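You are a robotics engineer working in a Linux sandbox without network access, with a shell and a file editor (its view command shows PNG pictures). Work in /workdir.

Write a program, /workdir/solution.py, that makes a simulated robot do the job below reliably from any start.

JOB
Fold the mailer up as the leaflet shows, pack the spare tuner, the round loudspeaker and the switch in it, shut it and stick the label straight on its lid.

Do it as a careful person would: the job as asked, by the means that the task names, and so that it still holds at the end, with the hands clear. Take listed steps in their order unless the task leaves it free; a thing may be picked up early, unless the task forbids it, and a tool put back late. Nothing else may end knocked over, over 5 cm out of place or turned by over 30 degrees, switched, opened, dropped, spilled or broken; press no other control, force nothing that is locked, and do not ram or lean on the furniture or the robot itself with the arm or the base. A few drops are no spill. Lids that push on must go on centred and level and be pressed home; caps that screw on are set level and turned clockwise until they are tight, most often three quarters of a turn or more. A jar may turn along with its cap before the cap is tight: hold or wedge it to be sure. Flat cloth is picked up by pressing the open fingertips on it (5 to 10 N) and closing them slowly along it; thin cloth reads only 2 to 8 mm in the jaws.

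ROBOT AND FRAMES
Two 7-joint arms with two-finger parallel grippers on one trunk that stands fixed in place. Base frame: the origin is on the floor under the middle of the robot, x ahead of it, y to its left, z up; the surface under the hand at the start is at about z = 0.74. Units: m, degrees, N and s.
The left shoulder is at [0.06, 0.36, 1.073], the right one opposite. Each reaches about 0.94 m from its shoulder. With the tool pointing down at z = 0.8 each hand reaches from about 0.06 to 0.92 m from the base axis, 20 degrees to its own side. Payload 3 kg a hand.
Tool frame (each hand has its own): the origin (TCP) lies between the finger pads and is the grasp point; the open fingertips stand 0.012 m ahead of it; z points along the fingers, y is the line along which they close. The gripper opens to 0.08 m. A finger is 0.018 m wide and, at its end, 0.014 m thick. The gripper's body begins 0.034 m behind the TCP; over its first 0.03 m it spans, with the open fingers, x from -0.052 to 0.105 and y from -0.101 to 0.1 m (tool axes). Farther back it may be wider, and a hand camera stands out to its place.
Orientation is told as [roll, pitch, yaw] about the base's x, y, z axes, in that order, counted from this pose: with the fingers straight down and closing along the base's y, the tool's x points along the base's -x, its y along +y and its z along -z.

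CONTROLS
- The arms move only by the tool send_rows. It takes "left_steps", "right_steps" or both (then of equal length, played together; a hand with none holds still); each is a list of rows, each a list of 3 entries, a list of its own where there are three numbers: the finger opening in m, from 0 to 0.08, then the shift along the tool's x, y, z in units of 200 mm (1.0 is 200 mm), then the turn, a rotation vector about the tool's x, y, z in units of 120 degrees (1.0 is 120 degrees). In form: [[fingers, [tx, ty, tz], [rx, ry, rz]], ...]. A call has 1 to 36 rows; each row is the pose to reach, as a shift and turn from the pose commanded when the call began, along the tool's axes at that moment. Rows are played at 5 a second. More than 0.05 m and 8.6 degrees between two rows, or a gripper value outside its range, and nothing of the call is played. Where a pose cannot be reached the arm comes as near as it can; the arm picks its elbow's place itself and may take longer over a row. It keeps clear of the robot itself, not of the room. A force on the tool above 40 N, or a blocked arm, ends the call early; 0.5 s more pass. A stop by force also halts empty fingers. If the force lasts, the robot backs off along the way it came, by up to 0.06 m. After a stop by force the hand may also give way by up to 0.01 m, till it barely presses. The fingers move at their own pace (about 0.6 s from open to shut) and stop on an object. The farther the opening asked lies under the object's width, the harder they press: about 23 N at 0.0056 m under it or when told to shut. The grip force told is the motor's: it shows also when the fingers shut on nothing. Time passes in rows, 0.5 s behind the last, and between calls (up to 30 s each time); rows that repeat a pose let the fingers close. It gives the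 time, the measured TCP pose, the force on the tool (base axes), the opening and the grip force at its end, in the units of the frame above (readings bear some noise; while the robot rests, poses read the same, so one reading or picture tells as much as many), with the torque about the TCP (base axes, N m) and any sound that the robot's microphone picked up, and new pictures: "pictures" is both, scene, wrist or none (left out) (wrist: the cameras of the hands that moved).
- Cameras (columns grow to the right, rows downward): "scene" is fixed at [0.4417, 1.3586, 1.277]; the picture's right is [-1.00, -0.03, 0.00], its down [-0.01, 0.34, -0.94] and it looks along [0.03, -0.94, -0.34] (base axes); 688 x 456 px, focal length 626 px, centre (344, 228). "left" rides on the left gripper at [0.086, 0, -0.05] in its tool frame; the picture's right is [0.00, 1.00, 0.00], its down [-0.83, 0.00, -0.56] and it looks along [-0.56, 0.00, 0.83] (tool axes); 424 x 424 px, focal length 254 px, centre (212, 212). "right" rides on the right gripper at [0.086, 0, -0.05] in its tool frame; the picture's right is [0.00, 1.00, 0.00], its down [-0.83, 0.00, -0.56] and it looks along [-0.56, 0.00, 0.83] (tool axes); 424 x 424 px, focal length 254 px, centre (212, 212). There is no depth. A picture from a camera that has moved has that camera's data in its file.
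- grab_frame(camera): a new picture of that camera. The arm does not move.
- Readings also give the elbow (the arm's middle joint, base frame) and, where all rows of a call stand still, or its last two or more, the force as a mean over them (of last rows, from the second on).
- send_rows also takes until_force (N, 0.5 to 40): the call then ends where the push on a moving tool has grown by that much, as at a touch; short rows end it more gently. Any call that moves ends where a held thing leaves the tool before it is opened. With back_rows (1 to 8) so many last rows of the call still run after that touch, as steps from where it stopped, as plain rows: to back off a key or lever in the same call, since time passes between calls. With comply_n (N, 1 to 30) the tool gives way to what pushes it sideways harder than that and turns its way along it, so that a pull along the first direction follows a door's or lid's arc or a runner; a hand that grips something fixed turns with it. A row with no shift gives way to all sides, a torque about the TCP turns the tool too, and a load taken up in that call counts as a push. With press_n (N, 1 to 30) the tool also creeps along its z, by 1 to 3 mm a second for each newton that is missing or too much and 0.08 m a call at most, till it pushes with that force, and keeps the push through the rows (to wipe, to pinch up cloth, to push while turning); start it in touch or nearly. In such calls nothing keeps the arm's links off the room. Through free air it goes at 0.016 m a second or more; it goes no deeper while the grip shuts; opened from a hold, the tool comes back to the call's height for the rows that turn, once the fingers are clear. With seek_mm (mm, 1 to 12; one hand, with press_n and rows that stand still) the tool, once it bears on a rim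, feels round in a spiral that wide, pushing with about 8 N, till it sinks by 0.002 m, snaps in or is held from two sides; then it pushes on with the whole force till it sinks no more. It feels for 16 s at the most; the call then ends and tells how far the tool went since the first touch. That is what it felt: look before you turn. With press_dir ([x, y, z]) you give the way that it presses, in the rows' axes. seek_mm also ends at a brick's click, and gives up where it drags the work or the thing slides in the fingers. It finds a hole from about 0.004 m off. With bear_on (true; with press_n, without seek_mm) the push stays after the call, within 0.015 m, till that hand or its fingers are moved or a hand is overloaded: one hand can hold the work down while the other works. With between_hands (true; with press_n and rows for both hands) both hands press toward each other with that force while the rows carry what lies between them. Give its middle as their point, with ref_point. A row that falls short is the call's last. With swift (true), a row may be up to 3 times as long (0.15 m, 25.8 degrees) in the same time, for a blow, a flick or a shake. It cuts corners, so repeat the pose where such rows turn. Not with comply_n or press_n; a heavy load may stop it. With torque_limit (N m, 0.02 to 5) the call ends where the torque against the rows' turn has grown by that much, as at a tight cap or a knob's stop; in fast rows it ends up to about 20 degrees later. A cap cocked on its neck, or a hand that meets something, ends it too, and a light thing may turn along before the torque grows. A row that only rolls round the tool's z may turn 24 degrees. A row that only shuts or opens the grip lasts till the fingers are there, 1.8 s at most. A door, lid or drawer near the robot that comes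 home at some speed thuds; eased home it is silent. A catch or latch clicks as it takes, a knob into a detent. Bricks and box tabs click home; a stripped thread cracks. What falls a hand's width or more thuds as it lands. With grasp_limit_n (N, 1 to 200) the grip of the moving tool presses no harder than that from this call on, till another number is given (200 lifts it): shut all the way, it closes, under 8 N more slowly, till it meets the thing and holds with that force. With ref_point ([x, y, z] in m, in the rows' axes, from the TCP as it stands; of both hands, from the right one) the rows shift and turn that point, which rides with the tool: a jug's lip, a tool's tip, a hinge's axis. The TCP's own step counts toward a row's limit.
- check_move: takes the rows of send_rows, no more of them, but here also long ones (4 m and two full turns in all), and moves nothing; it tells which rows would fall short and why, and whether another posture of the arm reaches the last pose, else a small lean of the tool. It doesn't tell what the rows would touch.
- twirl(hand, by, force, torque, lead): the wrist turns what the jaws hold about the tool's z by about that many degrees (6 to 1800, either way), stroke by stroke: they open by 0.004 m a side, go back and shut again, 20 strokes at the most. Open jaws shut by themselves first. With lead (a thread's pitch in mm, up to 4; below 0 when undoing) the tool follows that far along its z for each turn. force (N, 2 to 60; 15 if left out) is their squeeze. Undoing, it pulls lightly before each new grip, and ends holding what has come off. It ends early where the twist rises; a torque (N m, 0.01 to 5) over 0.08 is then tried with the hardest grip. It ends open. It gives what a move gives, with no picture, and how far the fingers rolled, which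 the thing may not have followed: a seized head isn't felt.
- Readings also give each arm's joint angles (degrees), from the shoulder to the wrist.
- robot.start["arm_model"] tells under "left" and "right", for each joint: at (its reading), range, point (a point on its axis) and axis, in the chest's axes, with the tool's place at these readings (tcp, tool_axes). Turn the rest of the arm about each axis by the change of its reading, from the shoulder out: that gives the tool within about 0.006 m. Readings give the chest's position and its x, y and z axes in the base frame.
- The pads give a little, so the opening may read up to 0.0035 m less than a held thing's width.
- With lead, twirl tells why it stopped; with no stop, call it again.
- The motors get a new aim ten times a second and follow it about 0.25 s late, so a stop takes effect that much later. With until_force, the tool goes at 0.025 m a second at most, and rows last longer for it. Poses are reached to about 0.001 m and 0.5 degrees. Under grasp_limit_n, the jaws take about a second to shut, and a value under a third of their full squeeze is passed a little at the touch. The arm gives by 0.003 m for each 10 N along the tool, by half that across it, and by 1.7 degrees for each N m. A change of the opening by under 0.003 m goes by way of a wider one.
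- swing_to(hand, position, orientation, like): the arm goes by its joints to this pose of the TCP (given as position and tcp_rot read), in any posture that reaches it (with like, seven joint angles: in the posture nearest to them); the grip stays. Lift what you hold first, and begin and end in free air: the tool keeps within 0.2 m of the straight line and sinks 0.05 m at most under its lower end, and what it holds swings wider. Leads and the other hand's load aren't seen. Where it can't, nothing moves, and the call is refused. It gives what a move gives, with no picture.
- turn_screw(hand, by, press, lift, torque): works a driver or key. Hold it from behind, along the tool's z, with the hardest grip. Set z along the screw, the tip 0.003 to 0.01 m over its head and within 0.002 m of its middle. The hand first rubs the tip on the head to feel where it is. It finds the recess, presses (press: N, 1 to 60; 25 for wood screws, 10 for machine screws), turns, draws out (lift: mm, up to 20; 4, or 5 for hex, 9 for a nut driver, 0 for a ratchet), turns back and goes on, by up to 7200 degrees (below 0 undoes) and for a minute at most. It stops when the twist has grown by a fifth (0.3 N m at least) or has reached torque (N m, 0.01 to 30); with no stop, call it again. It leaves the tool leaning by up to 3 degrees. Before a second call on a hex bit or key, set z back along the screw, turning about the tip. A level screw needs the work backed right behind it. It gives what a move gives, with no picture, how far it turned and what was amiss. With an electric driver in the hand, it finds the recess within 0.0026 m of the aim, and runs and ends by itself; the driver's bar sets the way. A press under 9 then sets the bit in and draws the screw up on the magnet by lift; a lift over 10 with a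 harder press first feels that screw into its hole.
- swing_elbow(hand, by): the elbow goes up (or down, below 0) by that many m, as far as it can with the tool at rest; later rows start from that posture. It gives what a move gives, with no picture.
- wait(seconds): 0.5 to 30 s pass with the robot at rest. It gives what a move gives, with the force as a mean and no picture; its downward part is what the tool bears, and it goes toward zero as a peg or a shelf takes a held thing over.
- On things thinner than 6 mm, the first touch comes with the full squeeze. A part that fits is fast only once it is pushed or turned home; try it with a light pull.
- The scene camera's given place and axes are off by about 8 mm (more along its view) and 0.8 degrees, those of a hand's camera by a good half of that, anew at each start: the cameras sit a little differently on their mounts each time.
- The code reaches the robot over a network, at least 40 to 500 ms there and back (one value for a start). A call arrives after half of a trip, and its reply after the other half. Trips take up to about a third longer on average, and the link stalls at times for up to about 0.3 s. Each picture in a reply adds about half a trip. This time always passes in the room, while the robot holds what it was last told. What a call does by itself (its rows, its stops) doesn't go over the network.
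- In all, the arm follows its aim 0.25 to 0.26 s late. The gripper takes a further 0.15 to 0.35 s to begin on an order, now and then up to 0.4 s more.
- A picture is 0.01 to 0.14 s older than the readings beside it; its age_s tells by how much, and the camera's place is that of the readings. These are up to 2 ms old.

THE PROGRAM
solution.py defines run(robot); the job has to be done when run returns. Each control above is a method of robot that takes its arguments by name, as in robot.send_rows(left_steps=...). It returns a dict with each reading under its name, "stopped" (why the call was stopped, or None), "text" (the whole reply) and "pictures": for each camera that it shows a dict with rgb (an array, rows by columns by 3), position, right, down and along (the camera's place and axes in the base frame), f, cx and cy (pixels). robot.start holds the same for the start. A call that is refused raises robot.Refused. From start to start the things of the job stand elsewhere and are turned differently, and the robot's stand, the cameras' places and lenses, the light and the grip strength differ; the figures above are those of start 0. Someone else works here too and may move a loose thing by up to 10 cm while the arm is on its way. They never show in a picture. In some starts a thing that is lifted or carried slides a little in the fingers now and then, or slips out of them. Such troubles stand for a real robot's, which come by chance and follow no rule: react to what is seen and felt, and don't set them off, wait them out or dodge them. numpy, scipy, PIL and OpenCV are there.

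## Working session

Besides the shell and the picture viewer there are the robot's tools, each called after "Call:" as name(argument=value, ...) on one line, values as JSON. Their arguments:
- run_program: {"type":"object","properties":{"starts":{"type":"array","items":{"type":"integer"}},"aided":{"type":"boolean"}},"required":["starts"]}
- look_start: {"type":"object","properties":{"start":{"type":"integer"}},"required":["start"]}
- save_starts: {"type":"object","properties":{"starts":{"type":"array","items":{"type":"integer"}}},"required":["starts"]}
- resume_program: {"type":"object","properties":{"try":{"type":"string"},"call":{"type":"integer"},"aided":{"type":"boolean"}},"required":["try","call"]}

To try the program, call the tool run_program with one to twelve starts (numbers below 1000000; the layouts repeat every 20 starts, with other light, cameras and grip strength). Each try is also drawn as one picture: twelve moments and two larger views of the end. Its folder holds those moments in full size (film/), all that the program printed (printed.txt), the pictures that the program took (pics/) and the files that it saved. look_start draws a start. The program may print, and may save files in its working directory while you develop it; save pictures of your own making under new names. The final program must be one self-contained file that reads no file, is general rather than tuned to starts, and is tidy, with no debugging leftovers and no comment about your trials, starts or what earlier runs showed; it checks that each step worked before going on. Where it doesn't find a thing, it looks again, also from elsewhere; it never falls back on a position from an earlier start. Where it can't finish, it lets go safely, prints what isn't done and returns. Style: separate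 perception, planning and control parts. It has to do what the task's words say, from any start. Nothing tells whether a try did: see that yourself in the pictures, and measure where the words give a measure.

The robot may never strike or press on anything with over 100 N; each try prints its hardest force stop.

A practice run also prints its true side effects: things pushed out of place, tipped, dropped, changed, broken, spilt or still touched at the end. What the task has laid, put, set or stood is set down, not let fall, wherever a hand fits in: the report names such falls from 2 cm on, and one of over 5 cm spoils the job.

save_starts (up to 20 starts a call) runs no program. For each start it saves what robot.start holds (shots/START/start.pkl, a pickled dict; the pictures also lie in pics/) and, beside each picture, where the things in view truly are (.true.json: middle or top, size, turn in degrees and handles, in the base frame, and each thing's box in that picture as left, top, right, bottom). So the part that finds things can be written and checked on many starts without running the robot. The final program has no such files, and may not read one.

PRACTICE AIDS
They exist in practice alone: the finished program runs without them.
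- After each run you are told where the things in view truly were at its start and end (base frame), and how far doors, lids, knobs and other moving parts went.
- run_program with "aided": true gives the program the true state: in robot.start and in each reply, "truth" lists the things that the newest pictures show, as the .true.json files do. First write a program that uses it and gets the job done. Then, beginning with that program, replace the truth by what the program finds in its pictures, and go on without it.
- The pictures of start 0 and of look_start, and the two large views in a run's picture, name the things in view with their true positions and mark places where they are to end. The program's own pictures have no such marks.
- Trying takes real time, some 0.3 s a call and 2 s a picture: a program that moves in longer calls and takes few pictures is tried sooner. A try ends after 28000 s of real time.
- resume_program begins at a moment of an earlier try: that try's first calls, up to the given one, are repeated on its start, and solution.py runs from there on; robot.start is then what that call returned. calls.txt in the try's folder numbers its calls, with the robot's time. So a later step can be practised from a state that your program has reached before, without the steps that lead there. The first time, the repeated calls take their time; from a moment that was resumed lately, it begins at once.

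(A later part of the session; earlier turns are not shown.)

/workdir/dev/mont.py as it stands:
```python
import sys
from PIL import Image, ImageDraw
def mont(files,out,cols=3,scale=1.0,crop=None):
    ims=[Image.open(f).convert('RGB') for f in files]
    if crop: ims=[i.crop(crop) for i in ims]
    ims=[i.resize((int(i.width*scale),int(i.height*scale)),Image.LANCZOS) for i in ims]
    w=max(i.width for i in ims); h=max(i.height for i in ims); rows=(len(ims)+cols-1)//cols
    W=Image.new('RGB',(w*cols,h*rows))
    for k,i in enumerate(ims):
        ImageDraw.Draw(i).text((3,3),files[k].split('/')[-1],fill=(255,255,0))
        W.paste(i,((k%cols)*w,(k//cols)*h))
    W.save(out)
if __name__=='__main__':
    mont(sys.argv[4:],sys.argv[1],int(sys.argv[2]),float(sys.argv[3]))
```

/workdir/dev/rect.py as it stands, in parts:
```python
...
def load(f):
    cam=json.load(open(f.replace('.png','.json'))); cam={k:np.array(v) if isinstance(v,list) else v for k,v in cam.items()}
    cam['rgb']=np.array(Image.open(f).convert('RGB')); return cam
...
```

```bash
cd /workdir; cat src/steps.py
```

```text
TIP = 12.3
FINGER_X = 8.6
HIGH = 285.0
BACK_CHAIN = TUCK_Y + TUCK - BASE_Y


def press_pose(x, y, posture, grip, z=CARD):
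    """The fingertips stand over this place, their lowest corner at this height."""
    droop = np.abs(tool_axes(posture)[2, :2]) @ (FINGER_X - 1, grip / 2 + 13)
    return make_pose((x, y, z + droop), posture, grip, (0, 0, TIP))


def arc_point(crease, outward, angle, radius, under):
    """A point of a panel that stands at this angle, `under` below the middle of the card."""
    reach = radius * cos(angle) + under * sin(angle)
    return vec(crease[0] + outward[0] * reach, crease[1] + outward[1] * reach,
               CARD / 2 + radius * sin(angle) - under * cos(angle))


def push_pose(crease, outward, length, angle, posture, grip, gap=0.0, depth=9.0):
    """The fingers' narrow side pushes a panel from behind: at its rim while it is low, then on its face."""
    axes = tool_axes(posture)
    face = -np.sign(axes[:2, 0] @ outward)
    slope = bearing((-axes[:2, 2] @ outward, -axes[2, 2]))
    if angle <= slope:
        point, at = arc_point(crease, outward, angle, length, CARD / 2), (face * (FINGER_X + gap), 0, TIP - depth)
    else:
        point, at = arc_point(crease, outward, angle, length - depth, CARD / 2 + gap), (face * FINGER_X, 0, TIP)
    return make_pose(point, posture, grip, at)


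class Job:
    def __init__(self, robot):
        self.arms = Arms(robot)
        self.box = None
        self.angles = {}
        self.models = {hand: ArmModel(robot.start, hand) for hand in HANDS}
        self.wall_y = -670

    def here(self, hand):
        return self.box.local(self.arms.aim[hand])

    def go(self, paths, **options):
        """Move along paths given in the mailer's frame."""
        stopped = self.arms.move({hand: self.box.place(path) for hand, path in paths.items()}, **options)
        if stopped and 'until_force' not in options:
            raise Trouble(stopped)
        return stopped

    def force(self, hand):
        return self.box.axes.T @ self.arms.force(hand)

    def best_posture(self, hand, poses):
        other = OTHER[hand]
        beside = outline_points(self.models[other].forward(self.arms.joints(other)[None])[0])[0]
        return self.models[hand].best_posture(dense(poses), beside, self.wall_y)

    def enter(self, hand, path, then=()):
        """Come down on the path's first pose from high above, in a posture that can follow all of the path."""
        above = raised(path[0], HIGH)
        self.go({hand: shifted(raised(self.here(hand), HIGH))})
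        joints, strain = self.best_posture(hand, [*self.box.place([above, *path]), *then])
        self.planned(hand, joints, strain)
        stopped = self.arms.swing(hand, self.box.place(above), joints)
        if stopped:
            raise Trouble(stopped)
        self.go({hand: [shifted(raised(path[0], path[0][2] + 25)), path[0]]})

    def hop(self, hand, goal, height):
        self.go({hand: [raised(self.here(hand), height), raised(goal, height), goal]})

    def park(self, hand):
        """Draw the hand straight up, then out to its own side."""
        top = raised(self.here(hand), HIGH)
        self.go({hand: top})
        goal = self.box.local(vec(400, self.box.origin[1] * 0.4 - SIDE[hand] * 300, 740 + HIGH, 180, 0, 0, top[6]))
        joints, strain = self.best_posture(hand, self.box.place([goal]))
        self.arms.swing(hand, self.box.place(goal), joints)

    def press(self, hand, pose, newtons=20.0):
        """Set the fingertips down from just above and bear on the card."""
        self.go({hand: shifted(pose, z=-5)}, speed=7, rest=2)
        missing = newtons - self.force(hand)[2]
        self.go({hand: shifted(self.here(hand), z=-np.clip(0.4 * missing, -3, 6))}, speed=7, rest=2)
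        self.report('pressed', hand)

    def lift(self, hand, by=30.0):
        self.go({hand: shifted(self.here(hand), z=by)})

    def raise_front_wall(self):
        lifter = 'right' if self.box.axes[1, 1] > 0 else 'left'
        holder = OTHER[lifter]
        crease, outward, posture = (0, -BASE_Y), vec(0, -1), (-90, 0, 0)

        def prise(angle, radius):
            return make_pose(arc_point(crease, outward, angle, radius, 1.5), posture, 50, (-FINGER_X, 0, TIP))

        def push(angle, gap):
            return push_pose(crease, outward, 54.5, angle, posture, 50, gap)

        hold = press_pose(0, 26, (90, 15, 0), 80)
        self.park(lifter)
        self.enter(holder, [shifted(hold, z=6), shifted(hold, y=104)])
        self.enter(lifter, [shifted(prise(0, 59), z=6), push(45, 0)])
        self.press(holder, hold, 26)
        self.go({lifter: shifted(prise(0, 59), z=-0.3)}, speed=6)
        self.go({lifter: shifted(prise(0, 50), z=-0.2)}, speed=5, rest=2)
        for _ in range(4):
            self.report('edge', lifter)
            missing = 17 + self.force(lifter)[1]
            if missing < 1.5:
                break
            self.go({lifter: shifted(self.here(lifter), y=min(0.5 * missing, 4))}, speed=5, rest=2)
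        rim = self.box.local(self.arms.pose(lifter))[1] + FINGER_X
        radius = rim + 54.5 - self.here(lifter)[1] - FINGER_X
        crease = (0, rim + 54.5)
        self.go({lifter: [prise(angle, radius) for angle in span(3, 45, 3)]})
        self.report('prised', lifter)
        self.go({lifter: [prise(36, 53), prise(26, 57), prise(15, 62)]}, speed=40)
        self.report('released', lifter)
        hold = press_pose(0, 130, (90, 8, 0), 80)
        self.hop(holder, shifted(hold, z=6), 35)
        self.press(holder, hold)
        crease = (0, -BASE_Y)
        self.enter(lifter, [push(14, 8), *[push(angle, 0) for angle in (45, 90, 140)]])
        self.go({lifter: [push(14, 4), push(14, -2)]}, speed=20)
        self.go({lifter: [push(angle, -2) for angle in span(14, 140, 8)]}, speed=80, rest=2)
        self.report('over', lifter)
        self.arms.wait(30)
        self.report('held', lifter)
        self.go({lifter: [push(angle, 1) for angle in span(140, 70, 8)]}, speed=80)
        self.report('back', lifter)
        self.angles['front wall'] = 82
        self.go({lifter: shifted(self.here(lifter), z=70), holder: shifted(self.here(holder), z=110)})

    def take_front_wall(self, hand, x, lean=0.0, frames=(), then=()):
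        pose = on_side(hand, make_pose((x, -BASE_Y, 42), (0, lean, 0), 44))
        self.enter(hand, [shifted(pose, z=35), pose], [*[frame.place(pose) for frame in frames], *then])
        self.go({hand: pose}, speed=80)
        self.go({hand: shifted(pose, grip=0)}, rest=3)
        self.report('gripped', hand)

    def drag(self, hand, frames):
        held = self.here(hand)
        stopped = self.arms.move({hand: [frame.place(held) for frame in frames]}, speed=80, spin=20)
        self.box = frames[-1]
        self.report('dragged', hand)

    def relocate(self):
        self.park('left')
        self.park('right')
        goal = Frame((390, -70, 740), -90)
        frames = [Frame(self.box.origin + (goal.origin - self.box.origin) * t,
                        self.box.yaw + wrap(goal.yaw - self.box.yaw) * t) for t in np.linspace(0, 1, 10)]
        self.take_front_wall('left', 72, 0, frames)
        self.drag('left', frames)

    def crease_back_wall(self):
        x = self.here('left')[0]
        hold = press_pose(68, 76, (83, 14, 15), 0)
        self.enter('right', [shifted(hold, z=6)])
        self.press('right', hold)

        def carried(angle):
            return make_pose(arc_point((x, BASE_Y), (0, -1), angle, 2 * BASE_Y, 0), (180, 0, angle / 4), 0, (0, 0, 40.5))

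        for top in (45, 55):
            self.go({'left': [carried(angle) for angle in span(0, top, 5)]}, speed=60, rest=2)
            self.report('base up', 'left', 'scene')
            self.arms.wait(10)
            self.go({'left': [carried(angle) for angle in span(top, 25, 5)]}, speed=60, rest=2)
            self.report('base half', 'left')
            self.lift('right', 70)
            self.go({'left': [carried(angle) for angle in span(25, 0, 5)]}, speed=60, rest=2)
            self.report('base down', 'left', 'scene')
            break
        self.angles['back wall'] = 19
        self.let_go('left')

    def raise_back_wall(self):
        def push(angle, gap, depth=12):
            return push_pose((10, BASE_Y), vec(0, 1), BACK_CHAIN, angle, (-90, -25, 0), 50, gap, depth)

        hold = press_pose(-192, 0, (180, 5, 0), 50)
        self.enter('left', [shifted(hold, z=6)])
        self.enter('right', [push(12, 25), *[push(angle, 0) for angle in span(12, 146, 20)]])
        self.press('left', hold)
        self.go({'right': [push(12, 0), push(20, 0), push(30, 0)]}, speed=30, rest=2)
        self.report('30', 'right', 'scene')
        for a, b in ((30, 60), (60, 100), (100, 146)):
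            self.go({'right': [push(angle, 0) for angle in span(a, b, 5)]}, speed=100, rest=2)
            self.report(b, 'right', 'scene')
        self.arms.wait(30)
        self.report('held', 'right')
        self.go({'right': [push(angle, 0) for angle in span(146, 70, 5)]}, speed=100, rest=2)
        self.report('back', 'right', 'scene')
        self.angles['back wall'] = 80
        self.go({'right': shifted(self.here('right'), y=15, z=20)})
        self.park('right')

    def let_go(self, hand):
        self.go({hand: shifted(self.here(hand), grip=40)}, rest=2)
        self.go({hand: shifted(self.here(hand), y=-8, z=60)})

    def fold_ears(self, side):
        anchor = OTHER[side]
        self.park(side)
        frames = [Frame((505, -5 if side == 'right' else -120, 740), -90)]
        self.take_front_wall(anchor, 72, 15, frames)
        self.drag(anchor, frames)
        self.go({anchor: shifted(self.here(anchor), z=-2)}, speed=10)
        for wall in ('front', 'back'):
            def at(angle, gap=0.0):
                return on_side(side, ear_pose(wall, angle, gap))

            start = at(0, 16 if wall == 'back' else 10)
            outside = shifted(start, x=SIDE[side] * (35 if wall == 'back' else 0), z=45)
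            self.enter(side, [outside, start, *[at(angle) for angle in span(0, 160, 20)]])
            self.go({side: [shifted(outside, z=-45), start]}, speed=80)
            self.report('at ' + wall, side, side)
            for a, b in ((0, 45), (45, 90), (90, 130), (130, 160)):
                self.go({side: [at(angle) for angle in span(a, b, 8)]}, speed=70, rest=2)
                self.report(b, side + ' ' + anchor)
            self.arms.wait(8)
            self.report('held', side, 'scene ' + side)
            self.go({side: [at(angle, 2) for angle in span(160, 75, 10)] + [at(75, 25)]}, speed=70)
            self.report('back', side, side)
            self.angles[f'{side} {wall} ear'] = 90
        self.let_go(anchor)
        self.report('ears', None, 'scene')

    def crease_side(self, side):
        self.park(OTHER[side])
        frames = [Frame((505, -30 if side == 'right' else -120, 740), -90)]
        held = make_pose((62, -BASE_Y, 42), (0, -14, 0), 0)
        path = on_side(side, [shifted(rolled(held, angle), z=1) for angle in span(0, 52, 6)])
        self.take_front_wall(side, 62, -14, frames, frames[-1].place(path))
        self.drag(side, frames)
        self.go({side: path}, speed=60, spin=20, rest=2)
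        self.report('rolled', side)
        self.arms.wait(10)
        self.go({side: [*path[::-1], on_side(side, held)]}, speed=60, spin=20, rest=2)
        self.report('level', side, 'scene')
        self.angles[side + ' outer wall'] = 24
        self.let_go(side)

    def roll(self, side, stages, pitch=0.0):
        self.go({side: on_side(side, [roll_pose(*stage, pitch) for stage in stages])}, speed=40, rest=2)
        self.report(stages[-1], side + ' ' + OTHER[side])

    def roll_side(self, side):
        anchor = OTHER[side]
        self.park(side)
        self.take_front_wall(anchor, 72 if side == 'right' else 66, 24)
        self.go({anchor: shifted(self.here(anchor), z=-3)}, speed=10)
        rise = on_side(side, [flap_pose(angle) for angle in span(18, 90, 8)])
        start = on_side(side, flap_pose(18, 12))
        self.enter(side, [start, *rise, on_side(side, roll_pose(120, 50))])
        self.go({side: rise}, speed=60, rest=2)
        self.report('90', side + ' ' + anchor, 'scene')
        self.roll(side, [(10, 12), (25, 30), (40, 45), (55, 60), (70, 70), (85, 70)])
        self.arms.wait(6)
        self.roll(side, [(95, 70), (105, 66), (112, 50), (125, 44), (132, 40)])
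        if side == 'right':
            self.arms.wait(4)
            self.roll(side, [(125, 44), (113, 49)])

    def lock_side(self, side):
        anchor = OTHER[side]

        def push(angle, gap=0):
            rim = arc_point((-50, BASE_Y), (0, 1), angle, BACK_CHAIN, CARD / 2 + gap)
            return on_side(side, make_pose(rim, (180, 15, 0), 0, (0, -14, TIP - 14)))

        def pinch(grip, z, **options):
            self.go({side: on_side(side, make_pose((BASE_X - 3.5, -2, z), (-90, 4, 12), grip))}, speed=12, rest=4, **options)
            self.report((grip, z), side)

        self.let_go(anchor)
        if side == 'left':
            self.park(anchor)
        else:
            self.enter(anchor, [push(68, 25), push(80), push(90)])
            self.go({anchor: [push(angle) for angle in span(68, 90, 5)]}, speed=40, rest=2)
            self.report('90', side + ' ' + anchor)
        self.roll(side, [(135, 40), (143, 34)], 4)
        DIG[0] = 1
        for grips in ((31, 28), (24, 20), (16, 12)):
            self.go({side: on_side(side, [make_pose((BASE_X + 2, -2, 41), (-90, 4, 12), grip, (0, -grip / 2, -7)) for grip in grips])}, speed=8, spin=15, rest=3)
            self.report(grips, side)
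        pinch(0, 32, grasp_limit_n=16)
        pinch(0, 29, grasp_limit_n=5)
        pinch(0, 24)
        pinch(0, 21)
        pinch(0, 18)
        self.go({side: shifted(self.here(side), grip=24)}, rest=3, grasp_limit_n=200)
        self.report(('opened', self.arms.clicks), side)
        self.lift(side, 60)
        self.report('open', side + ' ' + anchor, side)
        self.angles.update({side + ' outer wall': 90, side + ' wall top': 90, side + ' inner wall': 90, 'back wall': 84})
        if side == 'right':
            self.go({anchor: shifted(self.here(anchor), y=40, z=20)})
        self.report('free', side + ' ' + anchor, 'scene')
        self.box = true_box(); DIG[0] = 0

    def seat(self, side):
        pose = on_side(side, press_pose(BASE_X - 6, -14, (-90, 0, 0), 0, WALL + CARD + 1))
        self.enter(side, [shifted(pose, z=6)])
        self.press(side, pose, 24)
        self.lift(side, 40)
        self.report('seated', side, 'scene')
        self.park(side)

    def pack(self, name):
        part, hand = PARTS[name], 'left'
        foot, yaw = true_part(name)
        foot, yaw = self.box.to_local(foot), yaw - self.box.yaw
        place = part_place(part)
        options = []
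        for azimuth in (yaw, yaw + 180):
            pick = part_pick(part, foot, azimuth)
            place[6] = pick[6]
            carry = [raised(pick, 130), np.r_[-230, -40, 130, place[3:]], raised(place, 110), place]
            options.append((self.best_posture(hand, self.box.place([raised(pick, HIGH), pick, *carry]))[1], pick, carry))
        _, pick, carry = min(options, key=lambda option: option[0])
        log('strains', [o[0] for o in options])
        self.enter(hand, [shifted(pick, z=30), pick], self.box.place(carry))
        self.go({hand: pick}, speed=60, rest=1)
        self.report('round', hand, hand)
        self.go({hand: shifted(pick, grip=0)}, rest=3)
        self.report('held', hand)
        carry = shifted(np.array(carry), grip=0)
        self.go({hand: carry[:-1]})
        self.report('above', hand, hand)
        self.go({hand: shifted(carry[-1], z=6)}, speed=80)
        self.go({hand: carry[-1]}, speed=10, rest=2)
        self.report('down', hand, hand)
        self.go({hand: shifted(carry[-1], grip=self.arms.opening(hand) + 6)}, rest=3)
        self.go({hand: shifted(self.here(hand), z=90)}, speed=80)
        self.report('left', hand, hand)
        foot, yaw = true_part(name)
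        log('   lies', self.box.to_local(foot), wrap(yaw - self.box.yaw, 0, 180))

    def take_side_wall(self, hand, frames=()):
        pose = on_side(hand, make_pose((BASE_X - 3.5, -28, 42), (-90, 22, 0), 34))
        self.enter(hand, [shifted(pose, z=35), pose], [frame.place(pose) for frame in frames])
        self.go({hand: pose}, speed=80)
        self.go({hand: shifted(pose, grip=0)}, rest=3)
        self.report('gripped', hand)
        if frames:
            self.drag(hand, frames)
        self.go({hand: shifted(self.here(hand), z=-2)}, speed=10)

    def fold_wing(self, side):
        anchor = OTHER[side]
        self.park(side)
        self.take_side_wall(anchor, [Frame((505, -5 if side == 'right' else -70, 740), -90)])

        def at(angle, gap=0.0):
            return on_side(side, wing_pose(angle, gap))

        self.enter(side, [shifted(at(0, 14), x=SIDE[side] * 20), *[at(angle) for angle in span(0, 160, 20)]])
        self.go({side: at(0, 14)}, speed=80)
        for a, b in ((0, 45), (45, 90), (90, 130), (130, 160)):
            self.go({side: [at(angle) for angle in span(a, b, 8)]}, speed=70, rest=2)
            self.report(b, side + ' ' + anchor, 'scene' if b in (90, 160) else None)
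        self.arms.wait(8)
        self.go({side: [at(angle, 2) for angle in span(160, 80, 10)] + [at(80, 30)]}, speed=70)
        self.report('back', side, side)
        self.angles[side + ' lid wing'] = 95
        if side == 'left':
            self.leave_side_wall(anchor)
        self.report('wing', None, 'scene')

    def leave_side_wall(self, hand):
        self.go({hand: shifted(self.here(hand), grip=30)}, rest=2)
        self.go({hand: shifted(self.here(hand), y=-20, z=50)})

    def crease_tuck(self):
        path = [fork_pose(angle, 6) for angle in span(0, 80, 8)]
        self.go({'right': shifted(self.here('right'), x=30)})
        self.enter('right', [shifted(path[0], z=55, grip=40), *path])
        self.go({'right': shifted(path[0], grip=40)}, speed=80)
        self.go({'right': path[0]}, rest=3)
        self.report('fork', 'left right', 'scene')
        self.go({'right': path[:6]}, rest=2)
        self.report('40', 'left right', 'scene')
        self.go({'right': path[5:]}, rest=2)
        self.report('80', 'left right', 'scene')
        back = fork_pose(36, 30)
        self.go({'right': path[:3:-1]})
        self.go({'right': back}, rest=2)
        self.go({'right': shifted(back, y=-35, z=48)})
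        self.report('out', 'left right', 'scene')
        self.angles['tuck flap'] = 40
        self.leave_side_wall('left')

    def shut(self):
        alone = [(0, 34), (1, 45), (3, 60), (5, 70), (8, 80), (14, 85), (20, 88), (28, 90), (36, 92)]
        both = [(36, 92), (44, 100), (50, 110), (56, 111), (62, 111), (68, 109)]
        self.park('right')
        self.park('left')
        self.enter('right', [tuck_pose(*alone[0], 10), *[tuck_pose(*stage) for stage in alone + both]])
        for part in (alone[:3], alone[3:6], alone[6:]):
            self.go({'right': [tuck_pose(*stage) for stage in part]}, speed=50, rest=2)
            self.report(part[-1], 'right', 'scene')
        self.angles.update({'back wall': 90, 'lid': 36, 'tuck flap': 92})
        self.enter('left', [lid_pose(36, 8), lid_pose(60), lid_pose(90)])
        self.angles.update({'lid': 90, 'tuck flap': 90})
        for part in (both[:3], both[3:5], both[5:]):
            self.go({'right': [tuck_pose(*stage) for stage in part], 'left': [lid_pose(lid) for lid, _ in part]}, speed=40, rest=2)
            self.report(part[-1], 'right left', 'scene')
        self.go({'right': shifted(self.here('right'), y=-12, z=6), 'left': lid_pose(72)}, speed=30, rest=2)
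        self.report(72, 'right left', 'scene')
        self.go({'right': shifted(self.here('right'), y=-30, z=40), 'left': lid_pose(76)}, speed=60)
        DIG[0] = 1
        for lid in (84, 90, 94):
            self.go({'left': lid_pose(lid)}, speed=20, rest=2)
            self.report(lid, 'left', 'scene')
        self.arms.wait(10)
        self.go({'left': shifted(self.here('left'), z=60)}, speed=30, rest=2)
        self.report('free', 'left', 'scene right')
        self.arms.wait(20)
        self.report('later', 'left', 'scene')
```

```bash
cd /workdir; ls shots/1 shots/1/pics; python -c "
import json
d=json.load(open('shots/1/pics/000_scene.true.json'))
d=d if isinstance(d,list) else d.get('things',d)
for t in d: print(t)
" | cut -c1-600; ls runs | tail -8; ls runs/047_start1; cat runs/047_start1/log.txt | cut -c1-260
```

```text
shots/1:
pics
start.pkl

shots/1/pics:
000_left.json
000_left.png
000_left.true.json
000_right.json
000_right.png
000_right.true.json
000_scene.json
000_scene.png
000_scene.true.json
{'name': 'mailer', 'centre': [0.544, -0.058, 0.741], 'size': [0.186, 0.107, 0.003], 'yaw': 39.0, 'tilt': 0, 'foot_top_z': [0.74, 0.743], 'box': [350, 262, 441, 285]}
{'name': 'spare tuner', 'centre': [0.648, 0.411, 0.753], 'size': [0.04, 0.071, 0.015], 'yaw': 26.0, 'tilt': 0, 'foot_top_z': [0.746, 0.761], 'box': [194, 330, 228, 357]}
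{'name': 'mailer inside', 'top': [0.542, -0.055, 0.743], 'size': [0.142, 0.08], 'yaw': 39.0}
{'name': 'round loudspeaker', 'centre': [0.578, 0.372, 0.757], 'size': [0.05, 0.05, 0.022], 'yaw': -64.0, 'tilt': 0, 'foot_top_z': [0.746, 0.768], 'box': [242, 333, 271, 356]}
{'name': 'switch', 'centre': [0.507, 0.337, 0.755], 'size': [0.054, 0.03, 0.019], 'yaw': -64.0, 'tilt': 0, 'foot_top_z': [0.746, 0.765], 'box': [293, 336, 313, 358]}
{'name': 'label', 'centre': [0.497, -0.402, 0.815], 'size': [0.08, 0.066, 0.0], 'yaw': -76.0, 'tilt': 0, 'foot_top_z': [0.815, 0.816], 'box': [459, 202, 488, 212]}
{'name': 'mailer front wall', 'centre': [0.595, -0.121, 0.741], 'moves': 'turns', 'axis': [-0.78, -0.63, 0.0], 'pivot': [0.578, -0.1, 0.741], 'now': 0.0, 'shut_open': [90.0, 0.0], 'box': [348, 253, 428, 266]}
{'name': 'mailer left front ear', 'centre': [0.506, -0.191, 0.741], 'handles': [[0.49, -0.2, 0.741]], 'moves': 'turns', 'axis': [-0.63, 0.78, 0.0], 'pivot': [0.526, -0.178, 0.741], 'now': -0.0, 'shut_open': [90.0, 0.0], 'box': [423, 253, 448, 262]}
{'name': 'mailer left outer wall', 'centre': [0.45, -0.134, 0.741], 'moves': 'turns', 'axis': [-0.63, 0.78, 0.0], 'pivot': [0.472, -0.117, 0.741], 'now': -0.0, 'shut_open': [90.0, 0.0], 'box': [429, 260, 466, 280]}
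{'name': 'mailer right front ear', 'centre': [0.682, -0.049, 0.741], 'handles': [[0.694, -0.035, 0.741]], 'moves': 'turns', 'axis': [0.63, -0.78, 0.0], 'pivot': [0.666, -0.065, 0.741], 'now': -0.0, 'shut_open': [90.0, 0.0], 'box': [328, 258, 351, 267]}
{'name': 'mailer left wall top', 'centre': [0.426, -0.153, 0.741], 'moves': 'turns', 'axis': [-0.63, 0.78, 0.0], 'pivot': [0.429, -0.151, 0.741], 'now': 0.0, 'shut_open': [90.0, 0.0], 'box': [454, 260, 468, 278]}
{'name': 'mailer leaflet', 'centre': [0.833, -0.058, 0.873], 'size': [0.42, 0.193, 0.265], 'yaw': -95.0, 'tilt': 0, 'foot_top_z': [0.74, 1.005], 'box': [199, 130, 371, 287]}
{'name': 'order board', 'centre': [0.578, 0.372, 0.743], 'size': [0.15, 0.24, 0.006], 'yaw': -64.0, 'tilt': 0, 'foot_top_z': [0.74, 0.746], 'box': [173, 326, 332, 378]}
{'name': 'mailer left inner wall', 'centre': [0.402, -0.172, 0.741], 'handles': [[0.387, -0.185, 0.741]], 'moves': 'turns', 'axis': [-0.63, 0.78, 0.0], 'pivot': [0.424, -0.156, 0.741], 'now': 0.0, 'shut_open': [90.0, 0.0], 'box': [456, 260, 492, 278]}
{'name': 'mailer right outer wall', 'centre': [0.639, 0.018, 0.741], 'moves': 'turns', 'axis': [0.63, -0.78, 0.0], 'pivot': [0.617, 0.0, 0.741], 'now': -0.0, 'shut_open': [90.0, 0.0], 'box': [325, 266, 356, 287]}
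{'name': 'mailer back wall', 'centre': [0.493, 0.005, 0.741], 'moves': 'turns', 'axis': [0.78, 0.63, 0.0], 'pivot': [0.511, -0.017, 0.741], 'now': -0.0, 'shut_open': [90.0, 0.0], 'box': [357, 279, 447, 295]}
041_start16
042_start16
043_start16
044_start16
045_start16
046_start16
047_start1
048_start11
calls.txt
film
film.png
log.txt
marks.txt
pics
printed.txt
solution.py
   posture right [-146.   39.  135.  157.  131.   -0.  108.] strain 1.9 [1.2 0.1 0.  0.1 0.  0.  0.3 0. ]
== before call 9
11 lifted [ 28.5 -29.2  13.6] F [-0.1 -0.1 -0.1] M [ 14.6 -24.2   0. ] g15.7 label [0. 0. 3.] -76.0 0 [0.815, 0.822]
14 shut [ 28.7 -30.3  13.1] F [-0.1 -0.7  0. ] M [-24.2 -55.8  50. ] g0.1 label [0. 0. 7.] -76.0 0 [0.815, 0.828]
== shut call 14
16 1 [ 28.7 -30.1  13.3] F [-0.3 -0.8 -0.8] M [-160.  -145.6  -40. ] g0.1 label [0. 0. 7.] -76.0 0 [0.815, 0.828]
18 2 [ 28.6 -29.6  14.3] F [-0.7 -0.  -5.2] M [-179.4 -140.8   30. ] g0.1 label [0. 0. 8.] -76.0 0 [0.816, 0.829]
20 3 [ 28.4 -28.5  15.3] F [-0.7  0.1 -9.8] M [-174.5 -121.4  -40. ] g0.1 label [0.2 1.  8. ] -76.0 1 [0.816, 0.83]
22 5 [ 28.5 -28.4  16.6] F [  1.    3.1 -11.8] M [-215.7 -203.9 -140. ] g0.1 label [-0.5  2.2  9. ] -76.0 1 [0.817, 0.831]
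== end call 22
```

```bash
cd /workdir; cat dev/dbg.py dev/build.py dev/t1.py dev/last.sh dev/lv.sh; cat runs/046_start16/log.txt | cut -c1-260
```

```text
import json
np.set_printoptions(precision=1, suppress=True, linewidth=200)
def log(*a):
    with open('log.txt', 'a') as f: print(*a, file=f)
DIG = [0]; TRUTH = {}; CALL = [CALL0]; SEEN = {}
_note = Arms.note
def note(self, r):
    CALL[0] += 1
    extra = [l for l in r['text'].split('\n') if not (l.split(':')[0].replace('left_', '').replace('right_', '') in ('clock', 'position', 'tcp_rot', 'ft_force', 'mean force', 'moment', 'gripper_width', 'gripper_force', 'joint angles', 'elbow', 'chest position', 'chest axes', 'taken', 'stops so far', 'still pressing with') or 'joints allow' in l)]
    if extra: log('  #', CALL[0], ' | '.join(extra)[:300])
    for t in r.get('truth') or []: TRUTH[t['name']] = t; SEEN[t['name']] = CALL[0]
    return _note(self, r)
Arms.note = note
def ang(n): return TRUTH.get('mailer ' + n, {}).get('now')
HIDE = ['ear', 'outer', 'inner', 'top']
def angles(names=None):
    out = []
    for n, t in sorted(TRUTH.items()):
        if not any(h in n for h in HIDE) and "now" in t and abs(t['now']) > 2.5 and (SEEN[n] == CALL[0] or not DIG[0]):
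            w = n.split()[1:]
            out.append(''.join(x[0] for x in w) + ('' if SEEN[n] == CALL[0] else '?') + f"={t['now']:.{DIG[0]}f}")
    return ' '.join(out)
def true_box():
    A = [(0, 0)]; B = [TRUTH['mailer']['centre'][:2]]
    piv = {'front wall': (0, -53.5), 'back wall': (0, 53.5), 'left outer wall': (-93.2, 0), 'right outer wall': (93.2, 0)}
    cur = {n[7:]: t['now'] for n, t in TRUTH.items() if 'now' in t and n.startswith('mailer ')}
    for sd, sg in SIDE.items():
        piv.update({sd + ' back ear': (sg * 90, 81.8), sd + ' front ear': (sg * 90, -81.8), sd + ' inner wall': (sg * 155.1, 0), sd + ' wall top': (sg * 148.2, 0), sd + ' lid wing': (sg * 82, 158.7)})
    piv.update({'lid': (0, 108.5), 'tuck flap': (0, 212)})
    for n, p in piv.items():
        if SEEN.get('mailer ' + n) == SEEN['mailer']:
            q = n; ok = True
            while PANELS[q][0] != 'base':
                q = PANELS[q][0]; ok &= SEEN.get('mailer ' + q) == SEEN['mailer']
            if ok: A.append(panel_points(n, cur, (*p, 1.5))[:2]); B.append(TRUTH['mailer ' + n]['pivot'][:2])
    A = np.array(A); B = np.array(B) * 1000; a = A - A.mean(0); b = B - B.mean(0)
    yaw = np.degrees(np.arctan2((a[:, 0] * b[:, 1] - a[:, 1] * b[:, 0]).sum(), (a * b).sum())) if len(A) > 3 else TRUTH['mailer']['yaw']
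    o = B.mean(0) - yaw_matrix(yaw)[:2, :2] @ A.mean(0)
    return Frame((*o, 740), yaw)
def report(self, tag, hand=None, picture=None):
    if picture:
        for p in picture.split(): self.arms.look(p)
    s = f'[{CALL[0]}] {tag}'
    for h in (hand or '').split():
        s += f' {h[0]}:{self.box.local(self.arms.pose(h))[:3]} F{self.force(h)} g{self.arms.opening(h):.1f}' + (f" M{1000 * self.box.axes.T @ self.arms.reading[h + '_moment']} G{self.arms.reading[h + '_gripper_force']}" if DIG[0] else '')
    if 'mailer' in TRUTH:
        t = true_box(); d = self.box.to_local(t.origin)
        s += f" | d({d[0]:.1f},{d[1]:.1f},{wrap(t.yaw - self.box.yaw):.1f}) z{TRUTH['mailer']['centre'][2] * 1000 - 741.5:.0f} t{TRUTH['mailer'].get('tilt')} " + angles()
    log(s)
Job.report = report
def mark(job, name):
    st = dict(name=name, call=CALL[0], aim={h: job.arms.aim[h].tolist() for h in HANDS}, box=[job.box.origin.tolist(), job.box.yaw], truth=TRUTH, angles=job.angles)
    with open('marks.txt', 'a') as f: print(json.dumps(st), file=f)
    log('==', name, 'call', CALL[0])
def begin(robot):
    job = Job(robot)
    if STATE:
        TRUTH.update(STATE['truth']); SEEN.update({n: -1 for n in TRUTH})
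        job.arms.aim = {h: np.array(v) for h, v in STATE['aim'].items()}; job.box = Frame(*STATE['box']); job.angles = STATE.get('angles') or {'front wall': 82, 'back wall': 19}
    for t in robot.start.get('truth') or []: TRUTH[t['name']] = t; SEEN[t['name']] = CALL[0]
    if not STATE and TRUTH: job.box = true_box()
    return job
def planned(self, hand, joints, strain): log('   posture', hand, joints.round(), 'strain %.1f' % strain, self.models[hand].worst)
Job.planned = planned
def true_part(name):
    t = [v for k, v in TRUTH.items() if k.endswith(name)][0]
    return vec(t['centre'][0] * 1000, t['centre'][1] * 1000, t['foot_top_z'][0] * 1000), t['yaw'] + (90 if name == 'tuner' else 0)
import sys,json,glob
# build.py tail.py [run mark]
tail=sys.argv[1]; st=None; c0=0
if len(sys.argv)>2:
    d=glob.glob(f'/workdir/runs/{int(sys.argv[2]):03d}_*')[0]
    st=[json.loads(l) for l in open(d+'/marks.txt') if json.loads(l)['name']==sys.argv[3]][-1]; c0=st['call']
    print('resume',d.replace('/workdir/',''),c0)
import os
parts=[open(f'/workdir/src/{n}.py').read() for n in('geom','percep','plan','ctl','steps') if os.path.exists(f'/workdir/src/{n}.py')]
src=''.join(parts)+f'\nSTATE={st!r}\nCALL0={c0}\n'+open('/workdir/dev/dbg.py').read()+open(tail).read()
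compile(src,'s','exec'); open('/workdir/solution.py','w').write(src)
STEPS = [('raise_front_wall',), ('relocate',), ('crease_back_wall',), ('raise_back_wall',), ('fold_ears', 'right'), ('fold_ears', 'left'), ('crease_side', 'right'), ('roll_side', 'right'), ('lock_side', 'right'), ('crease_side', 'left'), ('roll_side', 'left'), ('lock_side', 'left'), ('seat', 'left'), ('seat', 'right'), ('pack', 'loudspeaker'), ('pack', 'tuner'), ('pack', 'switch'), ('fold_wing', 'left'), ('fold_wing', 'right'), ('crease_tuck',), ('shut',)]
def run(robot):
    job = begin(robot)
    names = ['_'.join(s) for s in STEPS] + ['end']
    try:
        for s in STEPS[names.index(STATE['name']) if STATE else 0:]:
            mark(job, '_'.join(s))
            getattr(job, s[0])(*s[1:])
        mark(job, 'end')
    except Trouble as e:
        log('TROUBLE', e); job.report('trouble', 'left right', 'scene left right')
d=$(ls -d /workdir/runs/* | tail -${1:-1}); for x in $d; do echo $x; cat $x/log.txt; done
cd /workdir; P=$(ls -d runs/* | tail -1)/pics; python dev/mont.py view/m.png 4 1.0 $(ls $P/*${2:-right}.png | tail -${1:-12})
== before call 408
410 near [ -3.5 -29.1   5.5] F [-0.2 -0.1  0.5] g16.4 label [0. 0. 0.] -99.0 0 [0.815, 0.816]
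412 0 [ -2.7 -28.8   5.6] F [-0.2 -0.3 -0.3] g16.4 label [0. 0. 0.] -99.0 0 [0.815, 0.816]
414 10 [ -3.7 -28.3   8.8] F [ 0.2 -0.  -0.4] g16.4 label [0. 0. 1.] -99.0 0 [0.815, 0.817]
416 20 [ -2.3 -27.6  13.9] F [ 0.3 -0.3  0.1] g16.4 label [0. 0. 4.] -99.0 0 [0.815, 0.822]
418 ('grip', 10) [ -3.1 -28.   13.9] F [ 0.1 -0.1  0.2] g10.6 label [0. 0. 5.] -99.0 0 [0.815, 0.825]
420 ('grip', 5) [ -3.  -28.   13.9] F [-0.1 -0.  -0.2] g4.4 label [0. 0. 6.] -99.0 0 [0.815, 0.828]
422 ('grip', 0) [ -3.  -28.3  13.4] F [-0. -1. -0.] g0.2 label [0. 0. 7.] -99.0 0 [0.815, 0.829]
== shut call 422
424 2 [ -2.6 -28.2  14.1] F [-0.8  2.6 -6.3] g0.2 label [0. 0. 8.] -99.0 0 [0.816, 0.829]
426 4 [ -1.9 -27.7  15.9] F [ -0.    5.1 -13.1] g0.2 label [0.8 1.1 9. ] -98.0 1 [0.817, 0.831]
== end call 426
```

```bash
cd /workdir; ls runs/047_start1/pics runs/046_start16/pics | head -60; python dev/mont.py view/m.png 3 1.0 $(ls runs/047_start1/pics/*right.png | tail -6); cat runs/047_start1/printed.txt; python - <<'E'
import json,glob
for f in sorted(glob.glob('/workdir/shots/*/pics/*.true.json'))[:12]:
    d=json.load(open(f)); d=d if isinstance(d,list) else d.get('things',d)
    for t in d:
        if 'feeder' in t['name'] or 'label' in t['name']: print(f[15:],t)
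E
```

```text
runs/046_start16/pics:
470_scene.json
470_scene.png
473_right.json
473_right.png
475_right.json
475_right.png
477_right.json
477_right.png
479_right.json
479_right.png
481_right.json
481_right.png
483_right.json
483_right.png
485_right.json
485_right.png
487_right.json
487_right.png
489_right.json
489_right.png

runs/047_start1/pics:
000_left.json
000_left.png
000_right.json
000_right.png
000_scene.json
000_scene.png
001_scene.json
001_scene.png
007_right.json
007_right.png
014_right.json
014_right.png
017_right.json
017_right.png
020_right.json
020_right.png
022_right.json
022_right.png
024_right.json
024_right.png
026_right.json
026_right.png
0/pics/000_left.true.json {'name': 'label', 'centre': [0.452, -0.247, 0.815], 'size': [0.08, 0.066, 0.0], 'yaw': -80.0, 'tilt': 0, 'foot_top_z': [0.815, 0.816]}
0/pics/000_right.true.json {'name': 'label', 'centre': [0.452, -0.247, 0.815], 'size': [0.08, 0.066, 0.0], 'yaw': -80.0, 'tilt': 0, 'foot_top_z': [0.815, 0.816], 'box': [0, 138, 87, 199]}
0/pics/000_scene.true.json {'name': 'label', 'centre': [0.452, -0.247, 0.815], 'size': [0.08, 0.066, 0.0], 'yaw': -80.0, 'tilt': 0, 'foot_top_z': [0.815, 0.816], 'box': [343, 187, 372, 196]}
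1/pics/000_left.true.json {'name': 'label', 'centre': [0.497, -0.402, 0.815], 'size': [0.08, 0.066, 0.0], 'yaw': -76.0, 'tilt': 0, 'foot_top_z': [0.815, 0.816]}
1/pics/000_right.true.json {'name': 'label', 'centre': [0.497, -0.402, 0.815], 'size': [0.08, 0.066, 0.0], 'yaw': -76.0, 'tilt': 0, 'foot_top_z': [0.815, 0.816]}
1/pics/000_scene.true.json {'name': 'label', 'centre': [0.497, -0.402, 0.815], 'size': [0.08, 0.066, 0.0], 'yaw': -76.0, 'tilt': 0, 'foot_top_z': [0.815, 0.816], 'box': [459, 202, 488, 212]}
10/pics/000_left.true.json {'name': 'label', 'centre': [0.456, -0.449, 0.815], 'size': [0.08, 0.066, 0.0], 'yaw': -75.0, 'tilt': 0, 'foot_top_z': [0.815, 0.816]}
10/pics/000_left.true.json {'name': 'label feeder', 'centre': [0.504, -0.437, 0.777], 'size': [0.12, 0.118, 0.075], 'yaw': -75.0, 'tilt': 0, 'foot_top_z': [0.74, 0.815]}
10/pics/000_right.true.json {'name': 'label', 'centre': [0.456, -0.449, 0.815], 'size': [0.08, 0.066, 0.0], 'yaw': -75.0, 'tilt': 0, 'foot_top_z': [0.815, 0.816], 'box': [0, 0, 47, 49]}
10/pics/000_right.true.json {'name': 'label feeder', 'centre': [0.504, -0.437, 0.777], 'size': [0.12, 0.118, 0.075], 'yaw': -75.0, 'tilt': 0, 'foot_top_z': [0.74, 0.815], 'box': [0, 0, 135, 153]}
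10/pics/000_scene.true.json {'name': 'label', 'centre': [0.456, -0.449, 0.815], 'size': [0.08, 0.066, 0.0], 'yaw': -75.0, 'tilt': 0, 'foot_top_z': [0.815, 0.816], 'box': [408, 174, 441, 184]}
10/pics/000_scene.true.json {'name': 'label feeder', 'centre': [0.504, -0.437, 0.777], 'size': [0.12, 0.118, 0.075], 'yaw': -75.0, 'tilt': 0, 'foot_top_z': [0.74, 0.815], 'box': [374, 173, 431, 218]}
11/pics/000_left.true.json {'name': 'label', 'centre': [0.557, -0.14, 0.815], 'size': [0.08, 0.066, 0.0], 'yaw': -122.0, 'tilt': 0, 'foot_top_z': [0.815, 0.816]}
11/pics/000_left.true.json {'name': 'label feeder', 'centre': [0.599, -0.167, 0.777], 'size': [0.12, 0.118, 0.075], 'yaw': -122.0, 'tilt': 0, 'foot_top_z': [0.74, 0.815]}
11/pics/000_right.true.json {'name': 'label', 'centre': [0.557, -0.14, 0.815], 'size': [0.08, 0.066, 0.0], 'yaw': -122.0, 'tilt': 0, 'foot_top_z': [0.815, 0.816], 'box': [22, 107, 107, 190]}
11/pics/000_right.true.json {'name': 'label feeder', 'centre': [0.599, -0.167, 0.777], 'size': [0.12, 0.118, 0.075], 'yaw': -122.0, 'tilt': 0, 'foot_top_z': [0.74, 0.815], 'box': [0, 109, 129, 234]}
11/pics/000_scene.true.json {'name': 'label', 'centre': [0.557, -0.14, 0.815], 'size': [0.08, 0.066, 0.0], 'yaw': -122.0, 'tilt': 0, 'foot_top_z': [0.815, 0.816], 'box': [443, 224, 496, 233]}
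11/pics/000_scene.true.json {'name': 'label feeder', 'centre': [0.599, -0.167, 0.777], 'size': [0.12, 0.118, 0.075], 'yaw': -122.0, 'tilt': 0, 'foot_top_z': [0.74, 0.815], 'box': [415, 217, 495, 269]}
```

View /workdir/view/m.png

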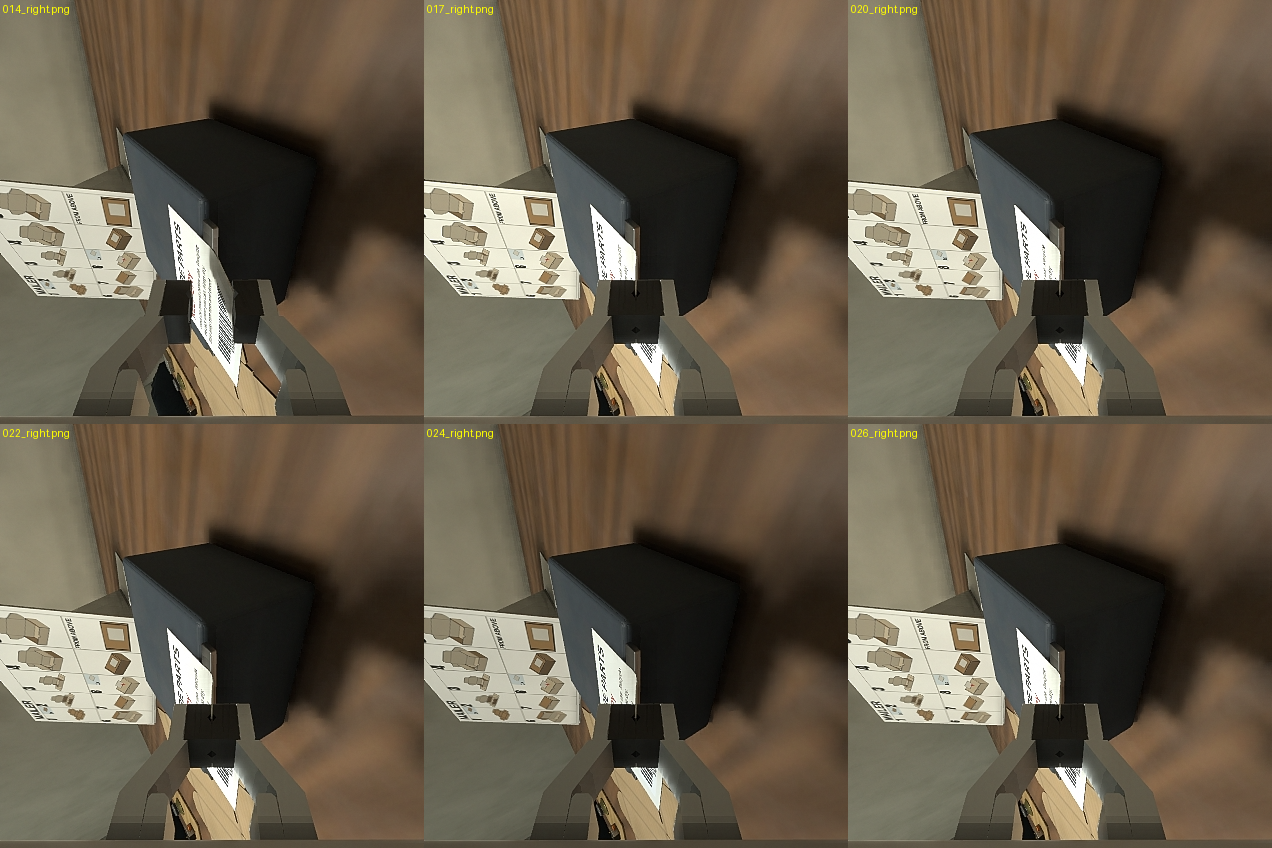

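```bash
cd /workdir; for r in 044 045; do echo $r; cat runs/${r}_*/log.txt | cut -c1-200; sed -n '/^def run/,$p' runs/${r}_*/solution.py; done
```

```text
044
   posture right [ -55.  -63.   56.  160. -149.  -22.   89.] strain 6.8 [1.  0.2 0.  0.  0.  5.2 0.3 0. ]
[404] before r:[ 399.4 -136.8   83.1] F[0.6 0.4 0.6] g23.9 | d(-0.5,3.1,0.7) z-0 t0 bw?=91 fw=88 llw=96 l=91 rlw?=93 tf?=88
    label [0. 0. 0.] -99.0 0 [0.08, 0.066, 0.0] [0.815, 0.816]
[407] round r:[407.2 -98.8  81.4] F[-1.1  0.6  1. ] g23.9 | d(-0.5,3.1,0.7) z-0 t0 bw?=91 fw=88 llw=96 l=91 rlw?=93 tf?=88
    label [0. 0. 0.] -99.0 0 [0.08, 0.066, 0.0] [0.815, 0.816]
== round call 407
[410] shut r:[408.1 -98.9  87.9] F[ 2.1 -2.1 19.9] g2.5 | d(-0.5,3.1,0.7) z-0 t0 bw?=91 fw=88 llw=96 l=91 rlw?=93 tf?=88
    label [0. 0. 6.] -99.0 0 [0.08, 0.066, 0.0] [0.815, 0.827]
[413] pulled 15 r:[ 406.8 -107.9   88.1] F[ 6.3 10.6 10.3] g0.4 | d(-0.5,3.1,0.7) z-0 t0 bw?=91 fw=88 llw=96 l=91 rlw?=93 tf?=88
    label [ -0.4 -10.2   4. ] -99.0 8 [0.08, 0.066, 0.0] [0.81, 0.827]
[416] pulled 50 r:[ 399.9 -143.2   91.1] F[ 0.7  6.9 -8.6] g0.3 | d(-0.5,3.1,0.7) z-0 t0 bw?=91 fw=88 llw=96 l=91 rlw?=93 tf?=88
    label [ -1.7 -46.8   8. ] -98.0 0 [0.08, 0.066, 0.0] [0.815, 0.83]
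  # 417 right hand out of reach, approached as far as the arm can: row 6 (row 6: the arm would meet the robot's body; short by 0.009 m and 0.0 degrees)
TROUBLE right hand out of reach, approached as far as the arm can
[420] trouble l:[-302.7 -104.8  284.8] F[-0.2 -0.4  0.3] g40.5 r:[ 398.7 -154.9  143.1] F[ -1.4   2.2 -14. ] g0.3 | d(0.0,3.0,1.0) z-0 t0 bw?=91 fw=88 llw=96 l=91 rlw?=93 tf?=88
def run(robot):
    job = begin(robot); A = job.arms
    job.angles.update({'lid': 90, 'tuck flap': 90, 'back wall': 90})
    try:
        job.park('left'); job.park('right')
        t = TRUTH['label']; L = Frame(vec(*t['centre']) * 1000, t['yaw'])
        loc = lambda p: job.box.local(L.place(p))
        def rep(tag, pics='right scene'):
            job.report(tag, 'right', pics); t = TRUTH['label']; log('    label', L.to_local(vec(*t['centre']) * 1000), t['yaw'], t.get('tilt'), t['size'], t['foot_top_z'])
        p = label_pose(42, 30, 24)
        job.enter('right', [loc(shifted(p, y=-40)), loc(p)])
        rep('before')
        job.go({'right': loc(p)}, speed=30, rest=1)
        rep('round')
        mark(job, 'round')
        p = shifted(p, grip=0)
        job.go({'right': loc(p)}, rest=4)
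        rep('shut')
        job.go({'right': loc(shifted(p, y=-15, z=3))}, speed=20, rest=2)
        rep('pulled 15')
        job.go({'right': loc(shifted(p, y=-50, z=10))}, speed=20, rest=2)
        rep('pulled 50')
        job.go({'right': loc(shifted(p, y=-60, z=70))}, speed=60, rest=2)
        rep('up')
        mark(job, 'end')
    except Trouble as e:
        log('TROUBLE', e); job.report('trouble', 'left right', 'scene left right')
045
409 round [ -3.3 -25.4  12.1] F [-0.5  0.1 -1.5] M [-31.2   5.2 -40. ] g36.6 label [0. 0. 0.] -99.0 0 [0.815, 0.816]
412 shut [ -3.1 -28.9  15.2] F [-0.4 -8.4 11.7] M [130.5  71.3 190. ] g0.4 label [0. 0. 7.] -99.0 0 [0.815, 0.83]
== shut call 412
414 (55, -10) [ -3.  -24.2  19.4] F [-1.9 -7.7 11.6] M [  -3.  -172.6  -60. ] g0.4 label [0. 0. 9.] -99.0 0 [0.815, 0.834]
416 (70, -10) [ -2.7 -18.8  22.3] F [-1.9 -5.1  9.5] M [-45.9 225.6 160. ] g0.4 label [ 0.  0. 11.] -99.0 0 [0.815, 0.836]
418 (80, -10) [ -3.  -14.7  23.2] F [-1.1 -4.4 12. ] M [ -46.2 -219.9   90. ] g0.4 label [ 0.  0. 11.] -99.0 0 [0.815, 0.837]
420 (80, -6) [ -3.2 -14.2  23.4] F [ -0.8 -11.2   0.6] M [-255.1 -242.9   90. ] g0.4 label [ 0.  0. 11.] -99.0 0 [0.815, 0.838]
422 (80, -2) [ -3.2 -11.3  27.4] F [ -0.6 -13.2  -0.9] M [-315.7  203.1  160. ] g0.4 label [-0.5  3.  15. ] -99.0 2 [0.818, 0.842]
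424 (80, 3) [-3.1 -6.8 33.2] F [ -2.1 -12.4  -0.6] M [-265.1  -52.1  130. ] g0.4 label [-0.3  8.1 20. ] -99.0 5 [0.821, 0.848]
427 (80, 10) [-3.8  0.1 39.4] F [ -0.4 -10.7  -0.8] M [-211.7  250.    30. ] g0.4 label [-1.4 15.  25. ] -99.0 8 [0.825, 0.854]
429 (80, 20) [-3.4  8.5 48.7] F [-4.5 -6.1 -3.7] M [-118.5  -18.8   10. ] g0.4 label [-0.6 23.2 32. ] -99.0 13 [0.831, 0.863]
431 (80, 33) [-2.9 21.2 60.3] F [ -2.1   0.7 -10.4] M [-44.8 154.9 170. ] g0.4 label [-0.5 35.4 41. ] -99.0 20 [0.837, 0.875]
  # 432 right hand out of reach, approached as far as the arm can: row 3 (row 3: joint 5, 6 at its end (1 is at the shoulder); short by 0.004 m and 1.0 degrees)
TROUBLE right hand out of reach, approached as far as the arm can
[435] trouble l:[-302.8 -104.7  285. ] F[-0.6  0.2 -0.5] g40.5 r:[416.7 -45.  139.1] F[ -0.5   4.  -14.8] g0.4 | d(0.0,3.0,1.0) z-0 t0 bw?=91 fw=88 llw=96 l=91 rlw?=93 tf?=88
def run(robot):
    job = begin(robot); A = job.arms
    job.angles.update({'lid': 90, 'tuck flap': 90, 'back wall': 90})
    try:
        t = TRUTH['label']; L = Frame(vec(*t['centre']) * 1000, t['yaw'])
        loc = lambda p: job.box.local(L.place(p))
        def rep(tag, pics='right'):
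            for p in pics.split(): A.look(p)
            t = TRUTH['label']; log(CALL[0], tag, L.local(A.pose('right'))[:3], 'F', L.axes.T @ A.force('right'), 'M', 1000 * L.axes.T @ A.reading['right_moment'], 'g%.1f' % A.opening('right'), 'label', L.to_local(vec(*t['centre']) * 1000), t['yaw'], t.get('tilt'), t['foot_top_z'])
        p = label_pose(40, 30, 36)
        job.go({'right': [shifted(job.here('right'), grip=36), loc(p)]}, speed=30, rest=1)
        rep('round')
        job.go({'right': loc(shifted(p, grip=0))}, rest=4)
        rep('shut', 'right scene')
        mark(job, 'shut')
        for slope, front in ((55, -10), (70, -10), (80, -10), (80, -6), (80, -2), (80, 3), (80, 10), (80, 20), (80, 33), (80, 45)):
            job.go({'right': loc(label_pose(slope, 30, 0, front))}, speed=15, spin=15, rest=2)
            rep((slope, front), 'right scene' if front in (10, 45) else 'right')
            if np.linalg.norm(A.force('right')) > 16: break
        mark(job, 'end')
    except Trouble as e:
        log('TROUBLE', e); job.report('trouble', 'left right', 'scene left right')
```

```bash
cd /workdir; python - <<'E'
import json,glob,cv2,numpy as np
tiles=[]
for f in sorted(glob.glob('/workdir/shots/*/pics/*.true.json')):
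    d=json.load(open(f)); d=d if isinstance(d,list) else d.get('things',d)
    for t in d:
        if 'feeder' in t['name'] and 'box' in t:
            l,tp,r,b=t['box']
            if r-l>70 and l>0:
                im=cv2.imread(f.replace('.true.json','.png'))[max(0,tp-20):b+20,max(0,l-20):r+20]
                im=(255*(im/255.)**0.6).astype(np.uint8)
                s=400/max(im.shape[:2]); im=cv2.resize(im,None,fx=s,fy=s,interpolation=cv2.INTER_CUBIC)
                T=np.zeros((400,400,3),np.uint8); T[:im.shape[0],:im.shape[1]]=im[:400,:400]; cv2.putText(T,f[15:34],(3,14),0,0.5,(0,255,255)); tiles.append(T)
print(len(tiles))
tiles=tiles[:9]
while len(tiles)%3: tiles.append(np.zeros((400,400,3),np.uint8))
cv2.imwrite('view/m.png',np.vstack([np.hstack(tiles[i:i+3]) for i in range(0,len(tiles),3)]))
E
```

```text
2
```

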